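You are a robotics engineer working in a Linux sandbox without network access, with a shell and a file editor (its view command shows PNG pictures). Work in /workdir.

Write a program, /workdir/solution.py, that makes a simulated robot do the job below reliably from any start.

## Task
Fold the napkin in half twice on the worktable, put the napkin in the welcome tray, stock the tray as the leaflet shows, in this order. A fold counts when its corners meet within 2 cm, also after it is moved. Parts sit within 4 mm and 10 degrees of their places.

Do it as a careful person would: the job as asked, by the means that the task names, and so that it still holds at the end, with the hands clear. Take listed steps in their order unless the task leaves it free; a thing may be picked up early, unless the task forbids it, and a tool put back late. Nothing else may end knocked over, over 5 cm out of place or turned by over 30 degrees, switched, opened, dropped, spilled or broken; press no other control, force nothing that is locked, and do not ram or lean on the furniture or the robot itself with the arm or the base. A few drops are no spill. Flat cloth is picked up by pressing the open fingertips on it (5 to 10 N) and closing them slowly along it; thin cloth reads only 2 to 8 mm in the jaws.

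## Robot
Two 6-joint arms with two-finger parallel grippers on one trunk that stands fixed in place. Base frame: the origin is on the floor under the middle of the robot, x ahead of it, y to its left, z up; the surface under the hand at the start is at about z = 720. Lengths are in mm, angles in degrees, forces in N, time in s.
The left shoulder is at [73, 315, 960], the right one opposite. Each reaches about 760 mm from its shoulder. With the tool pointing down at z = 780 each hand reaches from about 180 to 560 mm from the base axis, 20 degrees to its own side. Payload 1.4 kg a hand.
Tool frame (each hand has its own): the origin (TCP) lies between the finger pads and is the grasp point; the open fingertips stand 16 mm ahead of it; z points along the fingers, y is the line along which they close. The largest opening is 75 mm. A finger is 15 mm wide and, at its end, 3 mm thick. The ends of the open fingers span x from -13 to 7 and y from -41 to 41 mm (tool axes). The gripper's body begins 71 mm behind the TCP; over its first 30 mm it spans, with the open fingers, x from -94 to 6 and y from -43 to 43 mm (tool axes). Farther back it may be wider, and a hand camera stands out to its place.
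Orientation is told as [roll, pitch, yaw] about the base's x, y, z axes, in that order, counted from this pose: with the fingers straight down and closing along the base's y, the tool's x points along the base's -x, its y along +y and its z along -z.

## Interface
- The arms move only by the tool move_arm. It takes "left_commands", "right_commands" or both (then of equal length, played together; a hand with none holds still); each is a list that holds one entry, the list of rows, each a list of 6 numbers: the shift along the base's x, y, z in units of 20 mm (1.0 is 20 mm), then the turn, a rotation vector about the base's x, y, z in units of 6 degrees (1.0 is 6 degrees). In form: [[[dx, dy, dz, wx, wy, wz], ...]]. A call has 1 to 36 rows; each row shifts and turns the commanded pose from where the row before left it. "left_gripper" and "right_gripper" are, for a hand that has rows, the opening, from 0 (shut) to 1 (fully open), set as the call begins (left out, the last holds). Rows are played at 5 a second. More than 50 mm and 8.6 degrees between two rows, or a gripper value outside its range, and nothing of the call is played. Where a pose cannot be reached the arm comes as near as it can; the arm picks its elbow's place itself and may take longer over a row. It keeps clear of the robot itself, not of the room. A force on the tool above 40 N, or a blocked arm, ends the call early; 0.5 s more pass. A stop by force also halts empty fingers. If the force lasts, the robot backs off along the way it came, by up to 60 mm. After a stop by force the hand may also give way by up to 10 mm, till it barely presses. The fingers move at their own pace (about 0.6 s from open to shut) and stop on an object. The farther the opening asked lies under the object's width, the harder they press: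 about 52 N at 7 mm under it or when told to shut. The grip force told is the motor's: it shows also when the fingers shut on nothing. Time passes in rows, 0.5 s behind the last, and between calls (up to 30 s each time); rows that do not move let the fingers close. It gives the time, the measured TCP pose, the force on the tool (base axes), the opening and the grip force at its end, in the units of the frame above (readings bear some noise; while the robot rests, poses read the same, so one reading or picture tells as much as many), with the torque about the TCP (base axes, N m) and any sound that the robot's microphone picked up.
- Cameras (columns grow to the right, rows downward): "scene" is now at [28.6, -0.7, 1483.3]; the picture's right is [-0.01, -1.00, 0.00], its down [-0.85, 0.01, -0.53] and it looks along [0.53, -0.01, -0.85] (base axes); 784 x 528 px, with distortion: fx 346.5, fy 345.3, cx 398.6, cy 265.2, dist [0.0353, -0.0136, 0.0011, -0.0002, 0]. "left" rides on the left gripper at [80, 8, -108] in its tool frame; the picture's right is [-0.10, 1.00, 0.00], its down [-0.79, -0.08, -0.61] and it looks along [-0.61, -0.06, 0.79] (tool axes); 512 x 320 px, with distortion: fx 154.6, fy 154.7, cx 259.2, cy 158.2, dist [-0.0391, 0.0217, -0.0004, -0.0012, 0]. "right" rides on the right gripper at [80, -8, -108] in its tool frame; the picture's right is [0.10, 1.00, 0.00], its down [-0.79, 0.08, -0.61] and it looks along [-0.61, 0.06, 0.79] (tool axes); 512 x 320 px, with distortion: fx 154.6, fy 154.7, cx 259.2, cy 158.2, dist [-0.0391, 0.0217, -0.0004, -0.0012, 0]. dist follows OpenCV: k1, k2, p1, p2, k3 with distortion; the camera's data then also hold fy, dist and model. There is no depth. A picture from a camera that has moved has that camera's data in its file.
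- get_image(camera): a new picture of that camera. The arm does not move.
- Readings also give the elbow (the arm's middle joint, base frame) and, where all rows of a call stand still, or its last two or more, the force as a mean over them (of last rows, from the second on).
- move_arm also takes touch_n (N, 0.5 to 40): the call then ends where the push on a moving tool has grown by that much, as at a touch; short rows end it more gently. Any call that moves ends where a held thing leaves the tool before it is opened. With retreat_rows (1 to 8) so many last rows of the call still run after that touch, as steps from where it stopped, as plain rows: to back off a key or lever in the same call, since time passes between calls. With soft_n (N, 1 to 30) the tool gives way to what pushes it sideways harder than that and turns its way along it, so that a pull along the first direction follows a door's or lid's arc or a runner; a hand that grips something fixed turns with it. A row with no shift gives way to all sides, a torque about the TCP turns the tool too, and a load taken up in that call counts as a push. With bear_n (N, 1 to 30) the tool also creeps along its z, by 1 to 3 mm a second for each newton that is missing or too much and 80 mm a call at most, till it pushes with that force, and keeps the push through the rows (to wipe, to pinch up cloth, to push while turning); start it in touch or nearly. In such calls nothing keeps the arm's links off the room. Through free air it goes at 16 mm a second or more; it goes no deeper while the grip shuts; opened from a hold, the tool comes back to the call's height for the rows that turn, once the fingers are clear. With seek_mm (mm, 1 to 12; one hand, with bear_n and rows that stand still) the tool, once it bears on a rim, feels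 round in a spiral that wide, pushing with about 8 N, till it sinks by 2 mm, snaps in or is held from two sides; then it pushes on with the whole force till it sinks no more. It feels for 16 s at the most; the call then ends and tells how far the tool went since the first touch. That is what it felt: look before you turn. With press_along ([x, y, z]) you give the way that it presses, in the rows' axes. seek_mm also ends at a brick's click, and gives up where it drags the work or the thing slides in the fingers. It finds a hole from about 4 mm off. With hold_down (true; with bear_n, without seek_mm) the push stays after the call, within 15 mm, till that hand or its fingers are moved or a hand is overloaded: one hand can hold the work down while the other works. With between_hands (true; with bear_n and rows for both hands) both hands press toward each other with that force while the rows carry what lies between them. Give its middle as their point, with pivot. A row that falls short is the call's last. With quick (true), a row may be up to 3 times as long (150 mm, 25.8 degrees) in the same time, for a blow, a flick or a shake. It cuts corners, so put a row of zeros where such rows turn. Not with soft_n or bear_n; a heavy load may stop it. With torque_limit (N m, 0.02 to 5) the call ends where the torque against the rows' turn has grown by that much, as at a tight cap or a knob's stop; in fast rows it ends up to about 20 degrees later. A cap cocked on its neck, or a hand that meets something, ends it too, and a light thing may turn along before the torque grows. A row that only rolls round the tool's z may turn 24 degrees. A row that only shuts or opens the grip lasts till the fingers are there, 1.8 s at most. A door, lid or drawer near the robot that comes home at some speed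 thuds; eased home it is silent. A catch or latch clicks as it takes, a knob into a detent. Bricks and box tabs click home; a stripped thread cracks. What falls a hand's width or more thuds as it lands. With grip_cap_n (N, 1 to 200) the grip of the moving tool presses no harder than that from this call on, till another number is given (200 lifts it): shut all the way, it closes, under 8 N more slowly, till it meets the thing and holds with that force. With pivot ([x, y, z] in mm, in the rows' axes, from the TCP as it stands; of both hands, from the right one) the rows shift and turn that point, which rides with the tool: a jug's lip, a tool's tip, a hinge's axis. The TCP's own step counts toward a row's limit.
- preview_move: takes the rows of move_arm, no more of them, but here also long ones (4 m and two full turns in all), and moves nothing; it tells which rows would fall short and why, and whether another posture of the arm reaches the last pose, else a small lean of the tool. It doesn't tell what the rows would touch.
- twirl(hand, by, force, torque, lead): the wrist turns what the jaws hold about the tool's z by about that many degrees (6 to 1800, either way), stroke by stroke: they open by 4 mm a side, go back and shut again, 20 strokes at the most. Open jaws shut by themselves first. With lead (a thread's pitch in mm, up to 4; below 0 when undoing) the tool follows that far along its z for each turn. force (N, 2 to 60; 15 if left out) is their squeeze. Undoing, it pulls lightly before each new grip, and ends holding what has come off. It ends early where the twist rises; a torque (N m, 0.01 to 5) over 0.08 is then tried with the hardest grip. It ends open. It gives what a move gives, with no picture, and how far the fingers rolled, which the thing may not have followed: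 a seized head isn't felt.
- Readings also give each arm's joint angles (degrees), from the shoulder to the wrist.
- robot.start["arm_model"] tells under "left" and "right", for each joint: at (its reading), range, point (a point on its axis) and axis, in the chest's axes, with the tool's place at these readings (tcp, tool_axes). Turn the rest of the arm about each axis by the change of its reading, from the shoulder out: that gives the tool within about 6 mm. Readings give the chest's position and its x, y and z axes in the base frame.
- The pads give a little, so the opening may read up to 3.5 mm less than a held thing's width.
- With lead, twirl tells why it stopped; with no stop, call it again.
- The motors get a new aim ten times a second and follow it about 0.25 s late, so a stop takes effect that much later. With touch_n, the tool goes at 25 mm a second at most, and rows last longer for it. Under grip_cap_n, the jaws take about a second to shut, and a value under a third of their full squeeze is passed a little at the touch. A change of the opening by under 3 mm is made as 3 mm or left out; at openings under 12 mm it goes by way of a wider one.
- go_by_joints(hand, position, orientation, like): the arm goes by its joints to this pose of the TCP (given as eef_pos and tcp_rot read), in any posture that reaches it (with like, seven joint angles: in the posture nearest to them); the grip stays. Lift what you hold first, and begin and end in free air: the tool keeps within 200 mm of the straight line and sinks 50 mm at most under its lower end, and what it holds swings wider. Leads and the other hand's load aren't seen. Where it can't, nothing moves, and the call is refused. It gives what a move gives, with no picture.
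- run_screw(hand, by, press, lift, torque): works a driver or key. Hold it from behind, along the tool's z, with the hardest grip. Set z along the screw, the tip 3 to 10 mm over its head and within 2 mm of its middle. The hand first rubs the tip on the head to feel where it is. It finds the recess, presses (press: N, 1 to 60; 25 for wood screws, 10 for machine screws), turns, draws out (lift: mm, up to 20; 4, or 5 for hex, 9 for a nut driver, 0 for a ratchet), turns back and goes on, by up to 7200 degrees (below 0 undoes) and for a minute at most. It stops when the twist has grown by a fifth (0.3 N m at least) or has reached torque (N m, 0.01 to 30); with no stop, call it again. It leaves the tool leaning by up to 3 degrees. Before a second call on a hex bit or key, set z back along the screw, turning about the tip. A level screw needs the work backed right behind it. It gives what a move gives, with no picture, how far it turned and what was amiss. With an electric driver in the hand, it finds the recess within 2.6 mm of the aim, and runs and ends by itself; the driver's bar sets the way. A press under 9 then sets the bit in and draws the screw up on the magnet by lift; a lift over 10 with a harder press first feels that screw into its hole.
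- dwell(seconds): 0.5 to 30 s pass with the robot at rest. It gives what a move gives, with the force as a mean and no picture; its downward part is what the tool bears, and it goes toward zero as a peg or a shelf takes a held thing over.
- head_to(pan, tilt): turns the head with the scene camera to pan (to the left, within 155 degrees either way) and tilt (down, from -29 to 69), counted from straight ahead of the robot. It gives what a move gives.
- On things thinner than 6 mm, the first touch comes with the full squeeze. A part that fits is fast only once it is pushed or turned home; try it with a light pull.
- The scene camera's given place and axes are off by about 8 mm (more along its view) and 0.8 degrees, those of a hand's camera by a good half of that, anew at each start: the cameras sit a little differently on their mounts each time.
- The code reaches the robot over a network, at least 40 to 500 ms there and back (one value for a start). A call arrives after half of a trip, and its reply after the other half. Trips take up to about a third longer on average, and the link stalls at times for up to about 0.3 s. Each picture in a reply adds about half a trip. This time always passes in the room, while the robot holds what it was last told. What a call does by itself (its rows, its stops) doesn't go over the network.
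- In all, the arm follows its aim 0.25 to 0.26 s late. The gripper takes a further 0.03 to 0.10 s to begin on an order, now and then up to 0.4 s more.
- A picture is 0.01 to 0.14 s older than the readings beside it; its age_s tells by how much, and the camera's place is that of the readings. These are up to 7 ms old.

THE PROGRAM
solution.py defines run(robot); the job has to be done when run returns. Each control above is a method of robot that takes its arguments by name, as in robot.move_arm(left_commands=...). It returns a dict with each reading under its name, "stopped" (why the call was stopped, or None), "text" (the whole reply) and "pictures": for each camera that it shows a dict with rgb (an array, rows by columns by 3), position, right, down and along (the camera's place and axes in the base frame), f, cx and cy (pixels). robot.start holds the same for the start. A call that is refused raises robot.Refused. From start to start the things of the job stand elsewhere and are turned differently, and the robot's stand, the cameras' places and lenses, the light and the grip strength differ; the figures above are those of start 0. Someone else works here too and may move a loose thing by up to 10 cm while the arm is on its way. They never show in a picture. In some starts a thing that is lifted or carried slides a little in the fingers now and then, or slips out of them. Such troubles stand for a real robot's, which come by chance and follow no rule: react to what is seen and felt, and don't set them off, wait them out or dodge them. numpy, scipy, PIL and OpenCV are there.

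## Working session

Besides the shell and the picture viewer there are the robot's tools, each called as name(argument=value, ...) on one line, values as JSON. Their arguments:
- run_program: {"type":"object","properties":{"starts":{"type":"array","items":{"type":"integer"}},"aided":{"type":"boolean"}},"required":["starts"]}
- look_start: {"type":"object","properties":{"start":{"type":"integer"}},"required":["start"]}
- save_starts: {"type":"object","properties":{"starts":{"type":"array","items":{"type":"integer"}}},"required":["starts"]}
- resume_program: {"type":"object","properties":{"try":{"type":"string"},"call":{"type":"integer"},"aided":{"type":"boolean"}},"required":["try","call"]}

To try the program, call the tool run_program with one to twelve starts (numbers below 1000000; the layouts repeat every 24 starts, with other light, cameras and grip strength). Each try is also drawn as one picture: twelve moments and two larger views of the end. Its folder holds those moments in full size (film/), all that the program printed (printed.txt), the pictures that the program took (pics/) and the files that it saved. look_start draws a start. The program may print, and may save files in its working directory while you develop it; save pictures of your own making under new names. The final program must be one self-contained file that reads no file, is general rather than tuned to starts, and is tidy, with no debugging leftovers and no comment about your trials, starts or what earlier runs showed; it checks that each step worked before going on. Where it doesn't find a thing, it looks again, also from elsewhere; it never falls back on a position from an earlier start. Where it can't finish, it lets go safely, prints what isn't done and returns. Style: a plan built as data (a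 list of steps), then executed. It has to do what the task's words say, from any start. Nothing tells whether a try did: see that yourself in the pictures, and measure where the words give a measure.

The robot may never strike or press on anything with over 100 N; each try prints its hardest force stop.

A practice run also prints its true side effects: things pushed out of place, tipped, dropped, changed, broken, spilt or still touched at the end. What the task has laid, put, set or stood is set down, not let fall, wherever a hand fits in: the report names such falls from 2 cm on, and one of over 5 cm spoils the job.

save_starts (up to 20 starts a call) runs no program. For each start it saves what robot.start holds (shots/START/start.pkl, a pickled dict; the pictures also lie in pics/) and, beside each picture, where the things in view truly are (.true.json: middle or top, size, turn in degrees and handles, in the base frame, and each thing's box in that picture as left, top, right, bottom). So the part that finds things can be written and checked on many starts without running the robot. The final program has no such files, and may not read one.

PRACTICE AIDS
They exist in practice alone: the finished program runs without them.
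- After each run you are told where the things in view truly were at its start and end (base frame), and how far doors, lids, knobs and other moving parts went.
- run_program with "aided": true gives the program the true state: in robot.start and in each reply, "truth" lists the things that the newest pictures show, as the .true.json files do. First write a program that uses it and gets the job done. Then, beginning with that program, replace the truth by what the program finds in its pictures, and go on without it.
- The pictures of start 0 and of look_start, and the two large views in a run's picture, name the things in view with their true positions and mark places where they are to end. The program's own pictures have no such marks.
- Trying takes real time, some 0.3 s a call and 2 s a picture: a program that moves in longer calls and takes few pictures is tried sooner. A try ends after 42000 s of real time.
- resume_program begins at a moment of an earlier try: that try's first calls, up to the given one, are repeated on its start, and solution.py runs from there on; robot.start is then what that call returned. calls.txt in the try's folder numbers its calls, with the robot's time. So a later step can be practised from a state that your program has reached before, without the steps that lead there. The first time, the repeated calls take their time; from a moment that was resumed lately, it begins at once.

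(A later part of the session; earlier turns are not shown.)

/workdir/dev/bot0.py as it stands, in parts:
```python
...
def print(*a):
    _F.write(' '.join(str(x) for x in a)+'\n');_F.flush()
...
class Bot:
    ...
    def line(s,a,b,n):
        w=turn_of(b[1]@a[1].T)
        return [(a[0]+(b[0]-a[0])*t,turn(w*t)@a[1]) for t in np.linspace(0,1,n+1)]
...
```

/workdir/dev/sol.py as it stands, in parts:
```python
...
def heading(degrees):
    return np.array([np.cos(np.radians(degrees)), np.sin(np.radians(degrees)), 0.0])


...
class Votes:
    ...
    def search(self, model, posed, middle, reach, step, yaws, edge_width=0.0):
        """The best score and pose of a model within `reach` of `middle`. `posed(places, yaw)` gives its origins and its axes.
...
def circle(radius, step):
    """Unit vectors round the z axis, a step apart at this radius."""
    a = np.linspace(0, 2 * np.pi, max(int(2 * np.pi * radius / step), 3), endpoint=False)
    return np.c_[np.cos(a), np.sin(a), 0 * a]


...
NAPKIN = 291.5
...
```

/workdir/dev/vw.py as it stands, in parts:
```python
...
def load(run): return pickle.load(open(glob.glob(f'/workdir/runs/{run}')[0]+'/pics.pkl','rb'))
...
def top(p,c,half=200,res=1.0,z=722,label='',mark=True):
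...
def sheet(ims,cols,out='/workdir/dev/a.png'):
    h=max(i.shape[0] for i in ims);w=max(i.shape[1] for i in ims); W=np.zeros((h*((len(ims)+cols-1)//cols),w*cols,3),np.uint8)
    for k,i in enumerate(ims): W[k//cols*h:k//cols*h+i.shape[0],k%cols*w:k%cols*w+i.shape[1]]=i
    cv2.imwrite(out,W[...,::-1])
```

```bash
cd /workdir; cat > dev/nl.sh <<'EOF'
#!/bin/bash
# compact napkin log
for r in "$@"; do echo == $r; grep -E "CLOTH|DID|TROUBLE|NAPKIN DONE|stopped|PICK|FAIL|Traceback" /workdir/runs/$r/log.txt | python3 -c "
import sys,re
last=None; out=[]
for l in sys.stdin:
    n=l.split()[0][1:]
    if 'CLOTH' in l:
        m=re.search(r'area (\S+) sides \[(.*?)\] blunt \[(.*?)\] (gaps \[.*?\])?',l)
        if not m: out.append(l.strip()[:60]); continue
        if m[4]==last and last: continue
        last=m[4]; a=float(m[1]); f=lambda s:','.join(s.replace('.',' ').split())
        out.append(f'{n}:{m[1][1:]}'+(f'({f(m[2])}|{f(m[3])})' if a>0.87 else '')); keep=f'({f(m[2])}|{f(m[3])})'
    elif 'DID' in l:
        w=l.split(); g=re.search(r'gaps \[(.*?)\] xy (\d+)',l); g=g and g[1].split(', ')
        out.append(f'{w[4].upper()}={w[5][0]}'+(keep+' g'+','.join(map(str,sorted(map(int,g))[:2] if w[4] in('fold_once','swivel') else [max(map(int,g))])) if w[4]!='spread' and g else '')+'\n   ')
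    elif 'TROUBLE' in l: out.append('T:'+l.split('TROUBLE ')[1].split('[')[0][:44].strip())
    elif 'stopped' in l: out.append(n+':STOP'+(re.search(r'\d+ N',l) or [l[20:70]])[0])
    elif 'PICK' in l: out.append('pick:'+l.split()[5])
    else: out.append(l.strip()[:100]+'\n')
print(' '.join(out))
"; done
EOF
chmod +x dev/nl.sh; dev/nl.sh 084_start883 084_start884 084_start864 084_start878
```

```text
== 084_start883
16:.20 39:.74 58:.91(273,275,278,288|7,7,2,1) SPREAD=T
    100:.51 FOLD_ONCE=F(145,295,152,294|4,4,4,8) g6,14
    122:.43 141:.53 161:.48 181:.51 197:STOPtopped stopped in row 1 (left hand): the arm was b T:stopped in row 1 (left hand): the arm was bl 221:.53 239:.39 261:.66 280:.76 300:.88(273,262,269,289|9,2,15,13) 319:.84 339:.84 371:.79 393:.90(258,285,274,294|7,10,5,14) 411:.34 430:.74 451:.68 471:.84 491:.79 511:.83 T:a hand fell short of its way 550:.88(288,265,266,279|14,4,8,8) T:the napkin is not in the fingers
== 084_start884
16:.20 39:.56 59:.62 75:.37 93:.22 111:.39 130:.54 148:.28 167:.49 183:.50 203:.41 226:.56 244:.41 260:.35 284:.62 302:.35 319:.36 335:.36 353:.36 369:.32 386:.46 404:.60 407:STOP stopped stopped in row 18 (left hand): the arm wa 435:.63 457:.63
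== 084_start864
16:.20 39:.71 57:.93(266,285,286,286|6,2,0,2) T:the napkin is not in the fingers 72:.95(284,277,283,293|2,1,5,5) SPREAD=T
    102:.49 FOLD_ONCE=T(146,287,144,293|5,4,0,6) g8,10
    116:.49 SWIVEL=T(143,297,140,290|2,4,2,2) g5,8
    144:.26 FOLD_AGAIN=F(162,144,144,150|9,4,12,4) g22
    161:.60 180:.85 203:.98(276,289,294,294|4,4,4,4) SPREAD=T
    247:.50 FOLD_ONCE=T(144,289,148,296|9,5,1,6) g3,5
    SWIVEL=F(144,289,148,296|9,5,1,6) g3,5
    279:.36 301:.42 321:.51 342:.85 361:.90(268,273,280,285|8,4,5,3) T:the napkin is not in the fingers 376:.87 394:.89(268,266,281,285|7,2,10,6) 404:STOPstopped stopped in row 2 (left hand): the arm was  417:.83 437:.89(274,275,269,289|12,4,1,15) 455:.33 475:.69 495:.81 513:.75 533:.75
== 084_start878
16:.20 37:.84 T:a hand fell short of its way T:the napkin is not in the fingers 63:.86 73:STOPstopped in row 7 (left hand): the held thing left  73:STOPopped stopped in row 7 (left hand): the held thing T:stopped in row 7 (left hand): the held thing 78:.82 98:.78 114:.36 133:.50 153:.65 173:.75 182:STOP stopped in row 1 (right hand): the held thing lef 182:STOPtopped stopped in row 1 (right hand): the held thi 195:.74 216:.84 236:.81 256:.87 277:.92(279,275,273,291|4,2,2,5) SPREAD=T
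    307:.49 FOLD_ONCE=T(141,288,147,288|7,1,3,11) g32,38
    318:.50 SWIVEL=F(143,299,142,291|4,1,5,4) g13,37
    339:.47 360:.43 379:.34 390:STOP ! stopped in row 3 (right hand): the held thing l 390:STOP stopped stopped in row 3 (right hand): the held t T:stopped in row 3 (right hand): the held thin 396:.16 413:.20 432:.32 T:the hands cannot hold the napkin there 452:.14 476:.53 497:.62
```

```bash
cd /workdir/dev; cat src/g_cloth.py; cat vw.py; cat t112.py
```

```text
# ---------------------------------------------------------------- seeing the napkin

NAPKIN = 291.5
CHECK = 27.3


@dataclass
class Bend:
    """A convex bend of an outline: its point, the ways along the outline from it, and its angle."""
    point: np.ndarray
    ahead: np.ndarray
    behind: np.ndarray
    angle: float
    index: int

    @property
    def inward(self):
        return heading(bearing(self.ahead) + self.angle / 2)

    @property
    def hold(self):
        """Where to pinch it, and the hand's yaw."""
        inset = np.clip(19 / np.tan(np.radians(self.angle / 2)), 15, 38)
        return self.point + inset * self.inward, bearing(self.inward)


@dataclass
class Cloth:
    """The napkin's outline on the table, counter-clockwise, a point every two millimetres.

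    `weave` holds, for each point, four times the direction of the checks beside it as a complex number.
    """
    outline: np.ndarray
    weave: np.ndarray
    mask: np.ndarray
    points: np.ndarray = None
    redness: np.ndarray = None

    def phase(self, point, across):
        """How far a point lies beyond the middle of the nearest red stripe, counted along `across`."""
        d = self.points - point
        weights = np.exp(-(d @ across / 20) ** 2 / 2 - (d @ np.cross(Z, across) / 25) ** 2 / 2)
        return -np.angle((weights * self.redness) @ np.exp(2j * np.pi * (d @ across) / CHECK)) * CHECK / (2 * np.pi)

    def on_border(self, points, across):
        """The points moved along `across` onto the nearest border between a red and a white stripe."""
        phases = np.array([self.phase(point, across) for point in points])
        border = np.sign(np.sin(2 * np.pi * phases / CHECK).sum()) * CHECK / 4
        return [point + wrap(border - phase, CHECK) * across for point, phase in zip(points, phases)]

    @property
    def area(self):
        return cv2.contourArea(self.outline[:, :2].astype(np.float32))

    @property
    def middle(self):
        m = cv2.moments(self.outline[:, :2].astype(np.float32))
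        return np.array([m['m10'] / m['m00'], m['m01'] / m['m00'], TABLE_Z])

    def corners(self):
        """The corners of the four straight sides that fit the outline best: near right, far right, far left, near left."""
        box = cv2.boxPoints(cv2.minAreaRect(self.outline[:, :2].astype(np.float32))).astype(float)
        box = np.c_[box, np.full(4, TABLE_Z)]
        box = box[np.argsort([bearing(p - box.mean(0)) for p in box])]
        sides, tangents = [], np.roll(self.outline, -2, axis=0) - np.roll(self.outline, 2, axis=0)
        for a, b in zip(box, np.roll(box, -1, axis=0)):
            u = unit(b - a)
            n = np.cross(Z, u)
            s, d = (self.outline - a) @ u, (self.outline - a) @ n
            near = (np.abs(s / norm(b - a) - 0.5) < 0.42) & (d < 0.4 * np.abs((box - a) @ n).max()) & (tangents @ u > 6.5)
            slope, offset = np.polyfit(s[near], d[near], 1) if near.sum() > 5 else (0, 0)
            sides.append((a + offset * n, u + slope * n))
        return np.array([p + u * np.linalg.lstsq(np.c_[u, -v], q - p, rcond=None)[0][0]
                         for (p, u), (q, v) in zip(sides[-1:] + sides[:-1], sides)])

    def sides(self):
        """The lengths of the right, far, left and near side."""
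        corners = self.corners()
        return np.linalg.norm(np.roll(corners, -1, axis=0) - corners, axis=1)

    def bends(self):
        n = 14
        ahead, behind = (np.roll(self.outline, k, axis=0) - self.outline for k in (-n, n))
        angles = np.degrees(np.arctan2(np.cross(ahead, behind)[:, 2], (ahead * behind).sum(1))) % 360
        bends = []
        for i in np.flatnonzero((angles == ndimage.minimum_filter1d(angles, 2 * n + 1, mode='wrap')) & (angles < 165)):
            sides = [self.outline.take(i + way * np.arange(4, 24), axis=0, mode='wrap') for way in (1, -1)]
            u, v = (unit(side[10:].mean(0) - side[:10].mean(0)) for side in sides)
            along = np.linalg.lstsq(np.c_[u, -v], sides[1].mean(0) - sides[0].mean(0), rcond=None)[0][0]
            tip = sides[0].mean(0) + along * u - self.outline[i]
            bends.append(Bend(self.outline[i] + unit(tip) * min(norm(tip), 6), u, v, (bearing(v) - bearing(u)) % 360, i))
        return [bend for bend in bends if bend.angle < 165]

    def alignment(self, indices, way):
        """How well the checks beside these points of the outline follow a direction, from -1 to 1."""
        return (self.weave.take(indices, mode='wrap') * np.exp(-4j * np.radians(bearing(way)))).real.mean()

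    def squareness(self, bend):
        """How much a bend looks like one of the napkin's own corners, from 0 to 1."""
        steps = np.arange(4, 24)
        aligned = min(self.alignment(bend.index + steps, bend.ahead), self.alignment(bend.index - steps, bend.behind))
        return np.clip(aligned / 0.6, 0, 1) * np.clip((35 - abs(bend.angle - 88)) / 20, 0, 1)

    def hems(self):
        """Stretches of the outline between two bends as (merit, start, end). Long, straight ones along the checks are best."""
        found = []
        for a, b in itertools.permutations(self.bends(), 2):
            chord = b.point - a.point
            part = np.arange(a.index, a.index + (b.index - a.index) % len(self.outline)) % len(self.outline)
            if 110 < norm(chord) < 1.25 * NAPKIN and 2 * len(part) < 1.5 * norm(chord):
                off = np.abs((self.outline[part] - a.point) @ np.cross(Z, unit(chord)))
                merit = norm(chord) * (0.3 + 0.7 * self.alignment(part, chord)) - 2.5 * off.mean()
                merit += sum(50 * self.squareness(bend) - 0.4 * max(bend.angle - 100, 0) for bend in (a, b))
                found.append((merit - 3 * max(norm(chord) - NAPKIN - 14, 0), a, b))
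        return sorted(found, key=lambda hem: -hem[0])

    def far_sides(self):
        """For a heap: pairs of bends, far enough apart for two hands, as (merit, right, left). The farthest are best."""
        return [(2 * (a.point[0] + b.point[0]), a, b) for a, b in itertools.permutations(self.bends(), 2)
                if b.point[1] - a.point[1] > 105]


def stripe_phase(view, hidden_by, point, across):
    """How far a point of flat cloth lies beyond the middle of the nearest red stripe in a hand's picture."""
    s, d = np.meshgrid(np.arange(-1.5 * CHECK, 1.5 * CHECK + 0.1, 0.5), np.arange(-14, 15.0))
    uv = view.project(point + s[..., None] * across + d[..., None] * np.cross(Z, across))
    L, shown = logs(sample(view.rgb, uv)), sample(hidden_by.astype(np.float32), uv) < 0.01
    waves = np.stack([np.ones_like(s), np.cos(2 * np.pi * s / CHECK), np.sin(2 * np.pi * s / CHECK)], -1)
    _, cos, sin = np.linalg.lstsq(waves[shown], (L[..., 0] - L[..., 1])[shown], rcond=None)[0]
    HOOK('stripes', math.hypot(cos, sin), sample(view.rgb, uv) * shown[..., None], view)
    if math.hypot(cos, sin) < 0.03:
        raise Trouble('the napkin is not where it was seen')
    return -math.atan2(sin, cos) * CHECK / (2 * np.pi)


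def find_cloth(view, table, ignored, height):
    """The largest patch of red and white checks on the table, outside the `ignored` cells; None if there is none."""
    points = table.points + (height - TABLE_Z) * Z
    uv = view.project(points)
    L = logs(sample(view.rgb.astype(np.float32), uv))
    red, yellow = blur(L[..., 0] - L[..., 1], 0.5), blur(L[..., 1] - L[..., 2], 0.6)
    wood = table.known & view.shows(uv)
    paler = np.median(yellow[wood]) - yellow
    pale = (paler > 0.165) & (L.max(-1) > 3.7) & view.shows(uv) & ~ignored
    checks = shrink(pale & (red > np.median(red[wood]) + 0.3), 1)
    count, labels, stats, _ = cv2.connectedComponentsWithStats(shrink(grow(pale & grow(checks, 15), 1), 2).astype(np.uint8))
    if count < 2 or stats[1:, 4].max() * CELL ** 2 < 6000:
        return None
    core = ndimage.binary_fill_holes(grow(labels == 1 + stats[1:, 4].argmax(), 2) & pale)
    around = grow(core, 12) & ~grow(core, 6) & ~pale & ~ignored
    white = shrink(core, 1) & (red < local_mean(red, shrink(core, 1), 6))
    level = local_mean(yellow, around, 8)
    share = (level - yellow) / np.maximum(level - local_mean(yellow, white, 6), 0.1)
    mask = ndimage.binary_fill_holes(shrink(core, 2) | grow(core, 5) & (share > 0.5) & ~ignored)
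    mask = grow(shrink(mask, 1), 1)
    fine = cv2.resize(blur(mask, 0.8), None, fx=2, fy=2) > 0.5
    contour = max(cv2.findContours(fine.astype(np.uint8), cv2.RETR_EXTERNAL, cv2.CHAIN_APPROX_NONE)[0], key=len)[:, 0]
    line = table.low + (contour[:, ::-1] - 0.5) * CELL / 2
    line = ndimage.gaussian_filter1d(line, 1.5, axis=0, mode='wrap')
    if cv2.contourArea(line.astype(np.float32), True) < 0:
        line = line[::-1]
    marks = np.r_[0, np.cumsum(np.linalg.norm(np.diff(line, axis=0), axis=1))]
    line = resampled(line, marks, np.arange(0, marks[-1], 2))
    cells = tuple(np.clip((line - table.low) / CELL, 0, np.array(mask.shape) - 1).astype(int).T)
    inner = shrink(mask, 1)
    pattern = (red - local_mean(red, inner, 5)) * inner
    ways, power = np.arange(0, 180, 15), []
    for way in ways:
        phase = points @ heading(way) * 2 * np.pi / CHECK
        power.append(blur(blur(pattern * np.cos(phase), 6) ** 2 + blur(pattern * np.sin(phase), 6) ** 2, 4)[cells])
    weave = np.exp(4j * np.radians(ways)) @ power / (np.sum(power, axis=0) + 1e-9)
    weave /= np.abs(weave) + 0.15
    return Cloth(np.c_[line, np.full(len(line), TABLE_Z)], weave, mask, table.points[inner], pattern[inner])
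import sys,pickle,glob; sys.path.insert(0,'/workdir/dev')
from sol import *
def load(run): return pickle.load(open(glob.glob(f'/workdir/runs/{run}')[0]+'/pics.pkl','rb'))
def tr(p,name):
    T=[t for t in p['truth'] or [] if t['name']==name and 'centre' in t]; return T[0] if T else None
def top(p,c,half=200,res=1.0,z=722,label='',mark=True):
    s=np.arange(half,-half,-res); x,y=np.meshgrid(c[0]+s,c[1]+s,indexing='ij'); v=p['view']
    P=np.stack([x,y,np.full(x.shape,z)],-1); uv=v.project(P)
    im=cv2.remap(v.rgb,uv[...,0].astype('f4'),uv[...,1].astype('f4'),cv2.INTER_CUBIC)
    t=tr(p,'napkin')
    if t and mark:
        for i,k in enumerate(t['own_corners']):
            k=v.p+(np.array(k)-v.p)*(z-v.p[2])/(k[2]-v.p[2]); q=(int((c[1]+half-k[1])/res),int((c[0]+half-k[0])/res))
            cv2.circle(im,q,3,(0,0,255),-1); cv2.putText(im,str(i),(q[0]+5,q[1]),0,.5,(0,0,255),1)
    cv2.putText(im,label,(3,14),0,.5,(0,90,0),2); return im
def sheet(ims,cols,out='/workdir/dev/a.png'):
    h=max(i.shape[0] for i in ims);w=max(i.shape[1] for i in ims); W=np.zeros((h*((len(ims)+cols-1)//cols),w*cols,3),np.uint8)
    for k,i in enumerate(ims): W[k//cols*h:k//cols*h+i.shape[0],k%cols*w:k%cols*w+i.shape[1]]=i
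    cv2.imwrite(out,W[...,::-1])
from vw import *
ims=[]
for a in sys.argv[1:]:
    r,k=a.split(':'); i,j=map(int,k.split('-'))
    S=[p for p in load(r) if p.get('what')=='spread'][i:j]
    for p in S:
        c=p['cloth'].middle; im=top(p,c,190,1.5,723,f"{r[-3:]} {p['n']} {p['cloth'].area/NAPKIN**2:.2f}")
        f=lambda k:(int((c[1]+190-k[1])/1.5),int((c[0]+190-k[0])/1.5))
        for q in p.get('pinches',[]):
            y=heading(q.yaw+90)*q.opening/2; cv2.line(im,f(q.point-y),f(q.point+y),(0,160,0),2)
        for g in p['grips']: cv2.circle(im,f(g),5,(0,0,0),1)
        ims.append(im)
sheet(ims,6)
```

```bash
cd /workdir/dev; cat > t124.py <<'EOF'
from vw import *
ims=[]
for a in sys.argv[1:]:
    r,k=a.split(':'); i,j=map(int,k.split('-'))
    S=[p for p in load(r) if p.get('seen') and p.get('pinches')][i:j]
    for p in S:
        c=p['cloth'].middle; im=top(p,c,210,1.7,723,f"{r[-3:]} {p['n']} {p['cloth'].area/NAPKIN**2:.2f}")
        f=lambda k:(int((c[1]+210-k[1])/1.7),int((c[0]+210-k[0])/1.7))
        for q in p.get('pinches',[]):
            y=heading(q.yaw+90)*q.opening/2; cv2.line(im,f(q.point-y),f(q.point+y),(0,160,0),2)
        for g in p['grips']: cv2.circle(im,f(g),5,(0,0,0),1)
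        ims.append(im)
sheet(ims,6)
EOF
python t124.py 084_start875:0-18
```

```text
(no output)
```

View /workdir/dev/a.png

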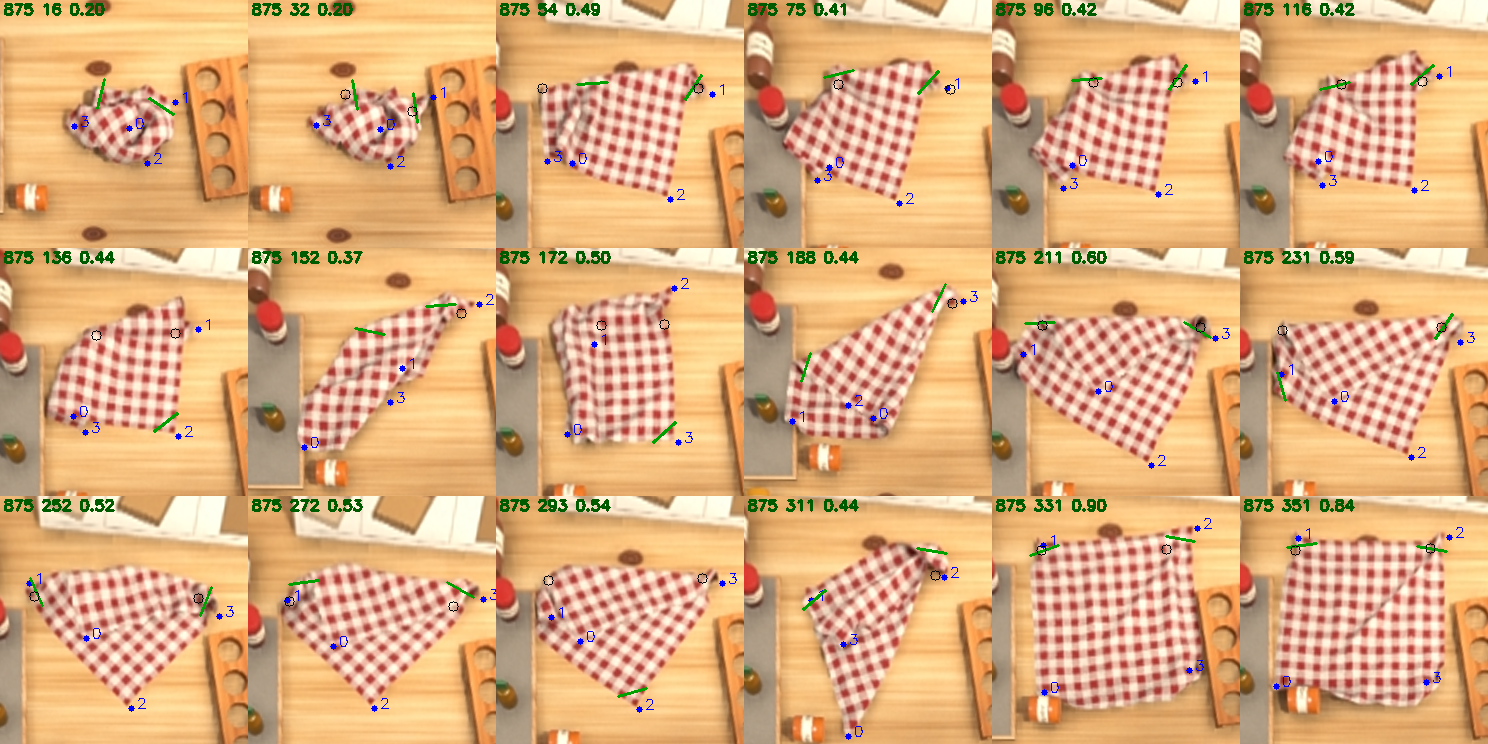

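```bash
cd /workdir/dev; cat mock.py | cut -c1-240; cat mn.py | cut -c1-240; cat src/c_arms.py | head -c 17000
```

```text
"""offline kinematic stand-in for the robot"""
import sys,json,pickle; sys.path.insert(0,'/workdir/dev')
import sol
from sol import *
import hs
import traceback
NAMES=['finger']*2*len(FINGER)+['body']*9+['neck','m1','m2','wrist','rod','rod','cam']+['fore']*7+['mot']*2
class Mock:
    class Refused(Exception): pass
    def __init__(s,n):
        s.start=pickle.load(open(f'/workdir/shots/{n%24}/start.pkl','rb')); s.arms={k:Arm(k,s.start) for k in('left','right')}
        s.cmd={k:a.read for k,a in s.arms.items()}; s.qc={k:a.q.copy() for k,a in s.arms.items()}; s.open={k:75. for k in s.arms}
        s.t=0; s.solids=lambda:[]; s.held=1.5; s.reset()
    def reset(s): s.gap=s.room=1e3; s.j3=1e3; s.short=0
    def reply(s,text=''):
        r=dict(stopped=None,text=text,time_s=s.t)
        for k,a in s.arms.items():
            p,R=a.chain.pose(a.q); y=hs.ypl(R); q=np.zeros(7); q[JOINTS]=np.degrees(a.q)
            r.update({k+'_eef_pos':p,k+'_tcp_rot':[y[2],-y[1],y[0]],k+'_joint angles':q,k+'_opening':s.open[k],k+'_finger_force':20,k+'_contact_force':[0,0,0]})
        return r
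    def head_to(s,**k): return s.reply()
    def dwell(s,**k): return s.reply()
    def move_arm(s,**k):
        if 'bear_n' in k:
            for h in s.arms:
                if h+'_commands' in k: k[h+'_commands'][0][0]=[0,0,-.25,0,0,0]
        c0=dict(s.cmd); text=''; n=max(len(k.get(a+'_commands',[[]])[0]) for a in s.arms); assert 1<=n<=36; s.t+=n/5+.8
        for h in s.arms:
            if h+'_gripper' in k: s.open[h]=k[h+'_gripper']*75 or s.held
        for i in range(n):
            for h,a in s.arms.items():
                if h+'_commands' not in k: continue
                r=np.array(k[h+'_commands'][0][i]); assert norm(r[:3])<=(7.5 if k.get("quick") else 2.5) and norm(r[3:])<=8.6/6,r
                c=s.cmd[h]=s.cmd[h][0]+20*r[:3],turn(np.radians(6*r[3:]))@s.cmd[h][1]; q=a.chain.solve(c,0)
                if q is None: text='out of reach'; s.short+=1; s.short==1 and print('SHORT',h,i,n,np.degrees(s.qc[h]).round(),c[0].round(),hs.ypl(c[1]).round(),'belief err',s.w and [(x.chain.pose(x.q+x.lag)[0]-c0[h][0]).round() for x in s.w
                s.qc[h]=q; a.q=np.clip(a.q,q-SLACK,q+SLACK); s.j3=min(s.j3,np.degrees(q[2]))
            S=[a.shape(a.q,s.open[h]) for h,a in s.arms.items()]; g=gap_between(*S); s.near(S)
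            if g<s.gap: s.gap=g; a,b=S; D=np.linalg.norm(a[0][:,None]-b[0][None],axis=-1)-a[1][:,None]-b[1][None]; i_,j_=np.unravel_index(D.argmin(),D.shape); s.gapwhy=[NAMES[i_],NAMES[j_],a[0][i_].round()]+[f'{f.name}:{f.lineno}' for f in 
        return s.reply(text)
    def near(s,S):
        for (c,r),h in zip(S,s.arms):
            for j,x in enumerate(s.solids()):
                d=x.distance(c+max(0,718-c[:,2].min())*Z)-r
                if d.min()<s.room:
                    s.room=d.min(); s.why=f"({h} {NAMES[d.argmin()]} vs {j}@{x.centre.round()} nib {nib_of(s.arms[h].chain.pose(s.arms[h].q)).round()} in {[f.name for f in traceback.extract_stack() if 'sol.py' in f.filename][-7:-3]})"
    def report(s):
        r=f'gap {s.gap:.0f} {s.gapwhy if s.gap<32 else ""} room {s.room:.0f} {s.why if s.room<4 else ""} j3 {s.j3:.0f} short {s.short} t {s.t:.0f}'; s.reset(); return r
def true_things(n):
    T=json.load(open(f'/workdir/shots/{n%24}/pics/000_scene.true.json')); return T if isinstance(T,list) else T['things']
def worker(cls,n,all_=None):
    hs.log=lambda *a:None
    m=Mock(n); hs.STATE['all']=T=all_ or true_things(n)
    class W(cls):
        def things(s): return hs.tsolids()
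        def look(s,arm): pass
    w=W(m); w.table=TableMap(np.array([t for t in T if t['name']=='worktable'][0]['top'][:2])); m.solids=w.solids; m.w=w
    w.covered=np.zeros_like(w.table.known); return w,m
"""mock run of the napkin steps on the stored head pictures"""
from mp import *
def rect(end,way,long,wide):
    n=np.cross(Z,way); k=np.array([end-long*way-wide/2*n,end-wide/2*n,end+wide/2*n,end-long*way+wide/2*n,end-long*way-wide/2*n]); k[:,2]=720
    m=np.r_[0,np.cumsum(np.linalg.norm(np.diff(k,axis=0),axis=1))]; o=resampled(k,m,np.arange(0,m[-1],2))
    s,t=np.meshgrid(np.arange(-long,0,2.),np.arange(-wide/2,wide/2,2.)); s,t=s.ravel(),t.ravel(); P=at_height(end,720)+s[:,None]*way+t[:,None]*n
    return Cloth(o,np.full(len(o),np.exp(4j*np.radians(bearing(way)))),None,P,np.sin(2*np.pi*(s+long/2)/CHECK)+np.sin(2*np.pi*t/CHECK))
def one(n):
    t0=time.time()
    class J(Job):
        def lay(s,lay):
            m.held=1.5; m.cur=None; super().lay(lay); end=lay.slope[-1]; way=unit(flat(end-lay.slope[-2])); ex=next(iter(lay.pinches.values())).exact; s.note.append(f'lay{len(lay.pinches)}{"e"*ex}@{end[:2]}')
            if not ex: s.cloth=rect(end+8*way,way,285,289) if len(lay.pinches)==2 else rect(end,way,230,200)
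            else: s.cloth=rect(end+5*way,way,143,288 if s.layers==1 else 143)
        def presses(s,stops): s.stops=stops; return super().presses(stops)
        def swivel(s):
            super().swivel(); p,y=s.stops[-1]; way=heading(y); way*=np.sign(way@(s.grips[0]-p)); s.cloth=rect(p+71*way,way,143,288); s.note.append(f'sw@{p[:2]} {y:.0f}')
        def put_in_tray(s):
            m.held=5; super().put_in_tray(); way=unit(flat(s.grips[0]-s.tray.bed)); s.cloth=rect(s.tray.bed+71*way,way,143,143); s.note.append('tray')
    w,m=made(n,J)
    def hook(tag,*a):
        if tag=='trouble':
            w.note.append('!'+str(a[0]))
            if len(w.note)>14: raise KeyboardInterrupt
        if tag=='did' and not a[1]: w.note.append('NO '+a[0].text)
    sol.HOOK=hook
    try: w.carry_out([replace(st,work=getattr(J,st.work.__name__)) for st in PLAN[1:7]]) 
    except (Trouble,KeyboardInterrupt) as e: w.note.append('FAIL '+str(e))
    except Exception: w.note.append(traceback.format_exc()[-500:])
    return f'{n}: cpu {time.time()-t0:.0f} '+' | '.join(w.note)+' '+m.report()
if __name__=='__main__':
    with Pool(2) as P:
        for r in P.imap(one,[int(a) for a in sys.argv[1:]] or sorted(H)): print(r[:700],flush=True)
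# ---------------------------------------------------------------- the arms

FULL_OPENING = 75.0
TIP = 16.0
SHORT = 'a hand fell short of its way'
# A joint stops this far short of its command, held by friction.
SLACK = np.radians([0.33, 1.12, 0.88, 0.7, 0.56, 0.62])
# In small steps: how far it stops short after turning back, how far it slips on when it does not,
# and the scatter of both.
SLACK_BACK = np.radians([0.24, 1.04, 0.82, 0.62, 0.55, 0.55])
SLIP = np.radians([0.02, 0.03, 0.17, 0.14, 0.08, 0.15])
SCATTER_BACK = np.radians([0.11, 0.33, 0.28, 0.2, 0.14, 0.16])
SCATTER_ON = np.radians([0.11, 0.15, 0.2, 0.2, 0.16, 0.15])
# How far a joint gives way, in radians for a newton millimetre.
GIVE = np.radians([0.72, 0.72, 0.72, 3.0, 3.2, 3.0]) / 1000
# The outlines of the two fingertips in the right hand's picture, in pixels from their apexes,
# and where such an apex is on the tool.
TIP_OUTLINES = [np.array([[-1, 4.3], [-3.2, 4.6], [-6.8, 8.1], [-17.2, 20], [-27.7, 28], [-1.1, 28], [-0.2, 20], [-0.2, 4.6]]),
                np.array([[1.3, 4.3], [-0.5, 4.6], [-1.8, 8.3], [-3.2, 12.3], [-3.6, 28], [23.3, 28], [15.3, 20], [3.1, 4.6]])]
TIP_APEXES = np.array([[8.4, -38.8, 17.8], [8.4, 38.8, 17.8]])
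# Spheres (x, y, z, radius) in the tool's frame: a shut finger, and the rest of the hand with its camera.
FINGER = np.array([[x, r, z, r] for z, back, r in ((14, 2, 2), (7, -8, 2.3), (0, -14, 2.8), (-10, -22, 3.5), (-20, -29, 4.5),
                                                  (-32, -38, 6), (-46, -58, 8), (-60, -80, 11))
                   for x in np.linspace(back, 7 - r, int((7 - back) / (2 * r + 3)) + 2)])
HAND = np.array([[x, y, -87, 17] for x in (-78, -44, -10) for y in (-28, 0, 28)]
                + [[-44, 0, -125, 40], [-66, 0, -166, 42], [-22, 0, -166, 42], [-44, 0, -205, 45]]
                + [[25, 0, -135, 12], [55, 0, -125, 12], [86, 0, -116, 21]])


def find_tip(image, outline, expected):
    """The pixel of a fingertip's apex, dark before a bright ground, and how well it matches."""
    apex = np.array([27 if outline[:, 0].mean() < 0 else 16, 4])
    shape = np.zeros((30 * 8, 44 * 8), np.uint8)
    cv2.fillPoly(shape, [np.round((outline + apex + 0.5) * 8 - 0.5).astype(np.int32)], 255)
    shape = blur(cv2.resize(shape, (44, 30), interpolation=cv2.INTER_AREA), 0.9)
    u, v = np.round(expected - apex - 14).astype(int)
    score = cv2.matchTemplate(-np.clip(image[v:v + 58, u:u + 72], 70, 160), shape, cv2.TM_CCOEFF_NORMED)
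    _, top, _, at = cv2.minMaxLoc(cv2.resize(score, None, fx=10, fy=10, interpolation=cv2.INTER_CUBIC))
    return np.array([u, v]) + apex + (np.array(at) - 4.5) / 10, top


class Arm:
    """One arm: its readings, and what the pictures have taught about where it truly is."""

    def __init__(self, name, start):
        self.name, self.side = name, (1 if name == 'left' else -1)
        self.chain = Chain(start['arm_model'][name], np.array(start['chest position']))
        self.update(start)
        self.lag = np.zeros(6)
        camera = View(start['pictures'][name])
        p, R = self.read
        self.camera = camera.placed(R.T @ (camera.p - p), R.T @ camera.R)
        self.mount = np.zeros(3)
        self.backdrops, self.tips = [], [(None, 0.0)] * 2
        self.fixes = []
        self.weights = None
        self.hold = None

    def update(self, reply):
        roll, pitch, yaw = reply[self.name + '_tcp_rot']
        self.read = np.array(reply[self.name + '_eef_pos'], float), tool(yaw, -pitch, roll)
        q = np.radians(reply[self.name + '_joint angles'])[JOINTS]
        exact = self.chain.solve(self.read, -3)
        self.q = exact if exact is not None and np.abs(exact - q).max() < 0.01 else q
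        self.opening = reply[self.name + '_opening']
        self.squeeze = reply[self.name + '_finger_force']
        self.force = np.array(reply[self.name + '_contact_force'], float)

    def fit_mount(self, rgb):
        """Shifts the camera on the tool so that the open fingertips are where its pictures show them."""
        self.backdrops.append(rgb[..., 0].astype(np.float32))
        images = self.backdrops[-1], np.percentile(self.backdrops, 85, axis=0).astype(np.float32)
        outlines = TIP_OUTLINES if self.side < 0 else [o * [-1, 1] for o in TIP_OUTLINES[::-1]]
        for i, expected in enumerate(self.camera.project(TIP_APEXES)):
            found = [find_tip(image, outlines[i], expected) for image in images]
            self.tips[i] = max(found + [self.tips[i]], key=lambda tip: tip[1])
        if self.tip_match > 0.8:
            tips = np.array([uv for uv, _ in self.tips])
            self.mount = least_squares(lambda m: np.r_[(self.camera.moved(m).project(TIP_APEXES) - tips).ravel() / 0.3, m / 5],
                                       np.zeros(3)).x
            self.weights = None

    @property
    def tip_match(self):
        return min(match for _, match in self.tips)

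    def _features(self, pose):
        return np.concatenate([pose[0] / 220, pose[1][:, 2] / 0.9, pose[1][:, 0] / 2.0])

    def _plane(self, pose):
        return turn(np.radians(bearing(pose[0] - self.chain.base)) * Z)

    @staticmethod
    def _kernel(a, b):
        d = ((a[:, None] - b[None]) ** 2).sum(-1)
        parts = np.stack([np.ones_like(d), np.exp(-d / 2), np.exp(-d / 0.08)])
        spread = np.array([[6, 7, 0.8]] * 3 + [np.radians([3.5, 1.0, 0.12])] * 3)
        return np.tensordot(spread ** 2, parts, 1)

    def _learn(self):
        """Gaussian-process regression of the true pose's offset from the read one."""
        fixes, offsets, noise = self.fixes[-80:], [], []
        for age, (read, seen, spread) in enumerate(fixes[::-1]):
            R = seen.R @ self.camera.R.T
            lever = -R @ (self.camera.p + self.mount)
            S = self._plane(read).T
            offsets.append(np.r_[S @ (seen.p + lever - read[0]), S @ turn_of(R @ read[1].T)])
            T = np.block([[S, S @ np.cross(np.eye(3), lever).T], [np.zeros((3, 3)), S]])
            stale = np.r_[[1.0] * 3, np.radians([0.15] * 3)] * min(age, 1)
            noise.append(np.diag(T @ spread @ T.T) * (1 if age else 0.3) + stale ** 2)
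        self.places = np.array([self._features(read) for read, _, _ in fixes[::-1]])
        K = self._kernel(self.places, self.places)
        self.weights = np.array([np.linalg.solve(K[k] + np.diag(np.array(noise)[:, k]), np.array(offsets)[:, k])
                                 for k in range(6)])

    def _offset(self, read):
        if not self.fixes:
            return np.zeros(3), np.eye(3)
        if self.weights is None:
            self._learn()
        e = (self._kernel(self._features(read)[None], self.places)[:, 0] * self.weights).sum(1)
        S = self._plane(read)
        return S @ e[:3], turn(S @ e[3:])

    def to_true(self, read):
        shift, spin = self._offset(read)
        return read[0] + shift, spin @ read[1]

    def to_read(self, pose):
        read = pose
        for _ in range(3):
            shift, spin = self._offset(read)
            read = pose[0] - shift, spin.T @ pose[1]
        return read

    @property
    def pose(self):
        return self.to_true(self.read)

    def joints(self, pose, margin=3.0):
        return self.chain.solve(self.to_read(pose), margin)

    def view_from(self, pose, view):
        return view.placed(pose[0] + pose[1] @ (self.camera.p + self.mount), pose[1] @ self.camera.R)

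    def shape(self, q, opening):
        """Spheres that fill the hand and the forearm: their middles and radii."""
        read_p, read_R, P, A = self.chain.frames(q)
        p, R = self.to_true((read_p, read_R))
        fingers = FINGER + [0, opening / 2, 0, 0]
        hand = np.vstack([fingers, fingers * [1, -1, 1, 1], HAND])
        bend = P[3] + 0.73 * turn(0.24 * A[2]) @ (P[2] - P[3])
        links = [*np.linspace(P[3], bend, 5), (bend + P[2]) / 2, P[2], P[4], P[4] + 30 * unit(P[4] - P[5])]
        return np.vstack([p + hand[:, :3] @ R.T, links]), np.r_[hand[:, 3], 45, 40, 40, 40, 50, 50, 50, 36, 36]

    def own_pixels(self):
        """Where the hand shows in its camera's picture."""
        camera, fingers = self.camera.moved(self.mount), FINGER + [0, self.opening / 2, 0, 0]
        mask = np.zeros(camera.rgb.shape[:2], np.uint8)
        for spheres in (fingers, fingers * [1, -1, 1, 1], HAND[:9]):
            points = spheres[:, None, :3] + spheres[:, None, 3:] * np.vstack([np.eye(3), -np.eye(3)])
            cv2.fillConvexPoly(mask, cv2.convexHull(np.round(camera.project(points.reshape(-1, 3))).astype(np.int32)), 1)
        return mask > 0

    def along_line(self, *poses):
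        """The joints' track for straight moves through the poses."""
        track, a = [self.q], self.pose
        for b in poses:
            n = int(max(norm(b[0] - a[0]) / 20, angle_between(a[1], b[1]) / 6)) + 1
            for t in np.arange(1, n + 1) / n:
                q = self.joints(blend(a, b, t), 4.0 if t < 1 else 1.0)
                if q is not None:
                    track.extend(np.linspace(track[-1], q, int(np.abs(q - track[-1]).max() / 0.2) + 2)[1:])
            if q is None:
                raise Trouble(f'the {self.name} hand cannot reach {b[0].round()}')
            a = b
        return np.array(track)

    def along_joints(self, *stops):
        """The joints' track for even turns through the given joint angles."""
        track = [self.q]
        for q in stops:
            track.extend(np.linspace(track[-1], q, int(np.abs(q - track[-1]).max() / 0.08) + 2)[1:])
        return np.array(track)

    def effort(self, track, pace):
        """For each point of a track, the rows that it takes to get there."""
        poses = [self.chain.pose(q) for q in track]
        steps = [max(norm(b[0] - a[0]) / pace, angle_between(a[1], b[1]) / min(6.0, 0.3 * pace), 1e-6)
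                 for a, b in zip(poses, poses[1:])]
        return np.r_[0, np.cumsum(steps)]

    def commands(self, track, pressing, bear):
        """The joint commands that make the joints follow a track in spite of their friction, with the force `bear` on the way."""
        lead = self.lag if pressing else np.clip(self.lag - self.strain(track[0], bear), -1.35 * SLACK, 1.35 * SLACK)
        held, commands = track[0].copy(), [track[0] + self.lag]
        for q in track[1:]:
            moving = np.abs(q - held) > np.radians(0.04)
            way = np.sign(q - held)
            lead = np.where(moving & (way * lead < 0.7 * SLACK), way * SLACK, lead)
            held = np.where(moving, q, held)
            commands.append(np.clip(q + lead + self.strain(q, bear), self.chain.low + 0.004, self.chain.high - 0.004))
        return np.array(commands)

    def strain(self, q, force):
        """How far the joint commands must lead for the tool to push with a force."""
        if force is None:
            return 0.0
        at, _, P, A = self.chain.frames(q)
        return GIVE * (np.cross(A, at - P) @ force)

    def fine_command(self, goal, stiffness):
        """The joint command for a last small correction. Only joints that do more good than harm take part."""
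        p, R = self.to_read(goal)
        at, Rat, P, A = self.chain.frames(self.q)
        J = np.vstack([np.cross(A, at - P).T, A.T]) * stiffness[:, None]
        e = np.r_[p - at, turn_of(R @ Rat.T)] * stiffness
        choices = []
        for used in itertools.product((False, True), repeat=6):
            K = J * used
            step = np.linalg.solve(K.T @ K + 300 * np.eye(6), K.T @ e)
            onward = step * self.lag > 0.6 * SLACK_BACK * np.abs(step)
            scatter = K * np.where(onward, SCATTER_ON, SCATTER_BACK)
            choices.append((norm(e - K @ step) ** 2 + 0.7 * (scatter ** 2).sum(), step, onward))
        _, step, onward = min(choices, key=lambda c: c[0])
        way = np.sign(step)
        back = way * (SLACK_BACK + 0.5 * np.clip(way * self.lag + SLACK_BACK, -0.006, 0.002))
        lead = np.where(onward, self.lag - way * np.minimum(SLIP, 0.5 * np.abs(step)), back)
        return self.q + step + np.where(step == 0, self.lag, lead)


def resampled(track, marks, at):
    return np.array([np.interp(at, marks, column) for column in track.T]).T


def rows_between(poses):
    return np.array([np.r_[(b[0] - a[0]) / 20, np.degrees(turn_of(b[1] @ a[1].T)) / 6] for a, b in zip(poses, poses[1:])])


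class Body:
    """The robot: moves in true poses, and pictures with their true cameras."""

    def __init__(self, robot):
        self.robot = robot
        self.left, self.right = Arm('left', robot.start), Arm('right', robot.start)
        self.arms = (self.left, self.right)

    def call(self, control, **arguments):
        try:
            reply = getattr(self.robot, control)(**arguments)
        except self.robot.Refused as refusal:
            raise Trouble(f'{control} was refused: {refusal}')
        if 'left_eef_pos' in reply:
            for arm in self.arms:
                arm.update(reply)
        return reply

    def picture(self, camera):
        return View(self.call('get_image', camera=camera)['pictures'][camera])

    def play(self, tracks, pace=35.0, rest=1, grips=None, push=None, bear=None, pressing=False, loaded=False, **options):
        """Plays joint tracks together, at about `pace` mm a row. Returns why they ended early, if they did.

        The forces in `push` are built up in the rows of `rest`. With `pressing` a push that the hands already exert is kept.
        `loaded` hands may be held back by what they touch.
        """
        efforts = {arm: arm.effort(track, pace) for arm, track in tracks.items()}
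        n = int(np.ceil(1.2 * max(e[-1] for e in efforts.values())))
        t = np.linspace(0, 1, n + 1)
        t = np.r_[t - 0.1 * np.sin(2 * np.pi * t) * min(1, 6 / n), np.ones(rest)]
        paths = {arm: resampled(track, efforts[arm], t * efforts[arm][-1]) for arm, track in tracks.items()}
        commands = {arm: arm.commands(path, pressing, bear) for arm, path in paths.items()}
        if push is not None:
            for arm, c in commands.items():
                c[-rest:] += np.linspace(0, 1, rest + 1)[1:, None] * arm.strain(tracks[arm][-1], push[arm])
        while True:
            rows = {arm: rows_between([arm.chain.pose(q) for q in c]) for arm, c in commands.items()}
            too_long = np.flatnonzero(np.any([(np.linalg.norm(r[:, :3], axis=1) > 2.4) | (np.linalg.norm(r[:, 3:], axis=1) > 1.4)
                                              for r in rows.values()], axis=0))
            if not len(too_long):
                break
            commands = {arm: np.insert(c, too_long + 1, (c[too_long] + c[too_long + 1]) / 2, axis=0) for arm, c in commands.items()}
        count = len(next(iter(rows.values())))
        for part in np.array_split(np.arange(count), (count + 35) // 36):
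            arguments = {arm.name + '_commands': [r[part].tolist()] for arm, r in rows.items()}
            arguments.update({arm.name + '_gripper': float(np.clip(g / FULL_OPENING, 0, 1)) for arm, g in (grips or {}).items() if arm in tracks})
            reply = self.call('move_arm', **arguments, **options)
            if reply['stopped'] or 'out of reach' in reply['text']:
                for arm in tracks:
                    arm.lag = np.zeros(6)
                return reply['stopped'] or SHORT
        for arm in tracks:
            arm.lag = commands[arm][-1] - arm.q
            if not pressing and not loaded and bear is None:
                steps = np.diff(paths[arm][max(n - 4, 0):n + 1], axis=0)
                last = steps.sum(0)
                sure = (np.abs(last) > np.radians(1.0)) & (np.abs(steps).sum(0) < 1.01 * np.abs(last))
                give = np.radians(0.3)
                middle, half = np.where(sure, np.sign(last) * SLACK, 0), np.where(sure, give, SLACK + give)
                arm.lag = np.clip(arm.lag, middle - half, middle + half)
        return None

    def follow(self, tracks, **options):
        """Plays joint tracks that have to run to about their end."""
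        for _ in range(3):
            why = self.play(tracks, **options)
            if why != SHORT:
                break
            if all(norm(arm.chain.pose(track[-1])[0] - arm.read[0]) < 25 for arm, track in tracks.items()):
                return
            passed = {arm: min(np.abs(track - arm.q).max(1).argmin() + 1, len(track) - 1) for arm, track in tracks.items()}
            tracks = {arm: arm.along_joints(*track[passed[arm]:]) for arm, track in tracks.items()}
        if why:
            raise Trouble(why)

    def move(self, ways, **options):
        """Straight moves through poses, for one arm or both."""
        self.follow({arm: arm.along_line(*poses) for arm, poses in ways.items()}, **options)

    def settle(self, goals, within=1.0, rounds=4, upright=0.5, degrees=1.5):
        """Small moves until the hands are at their goals. `upright` weighs errors in height."""
        stiffness = np.r_[1, 1, upright, [np.degrees(within / degrees)] * 3]
        for _ in range(rounds):
           
```

```bash
cd /workdir/dev; python t124.py 084_start884:0-12 084_start877:0-12; cp a.png b.png; python t124.py 084_start883:0-24
```

```text
(no output)
```

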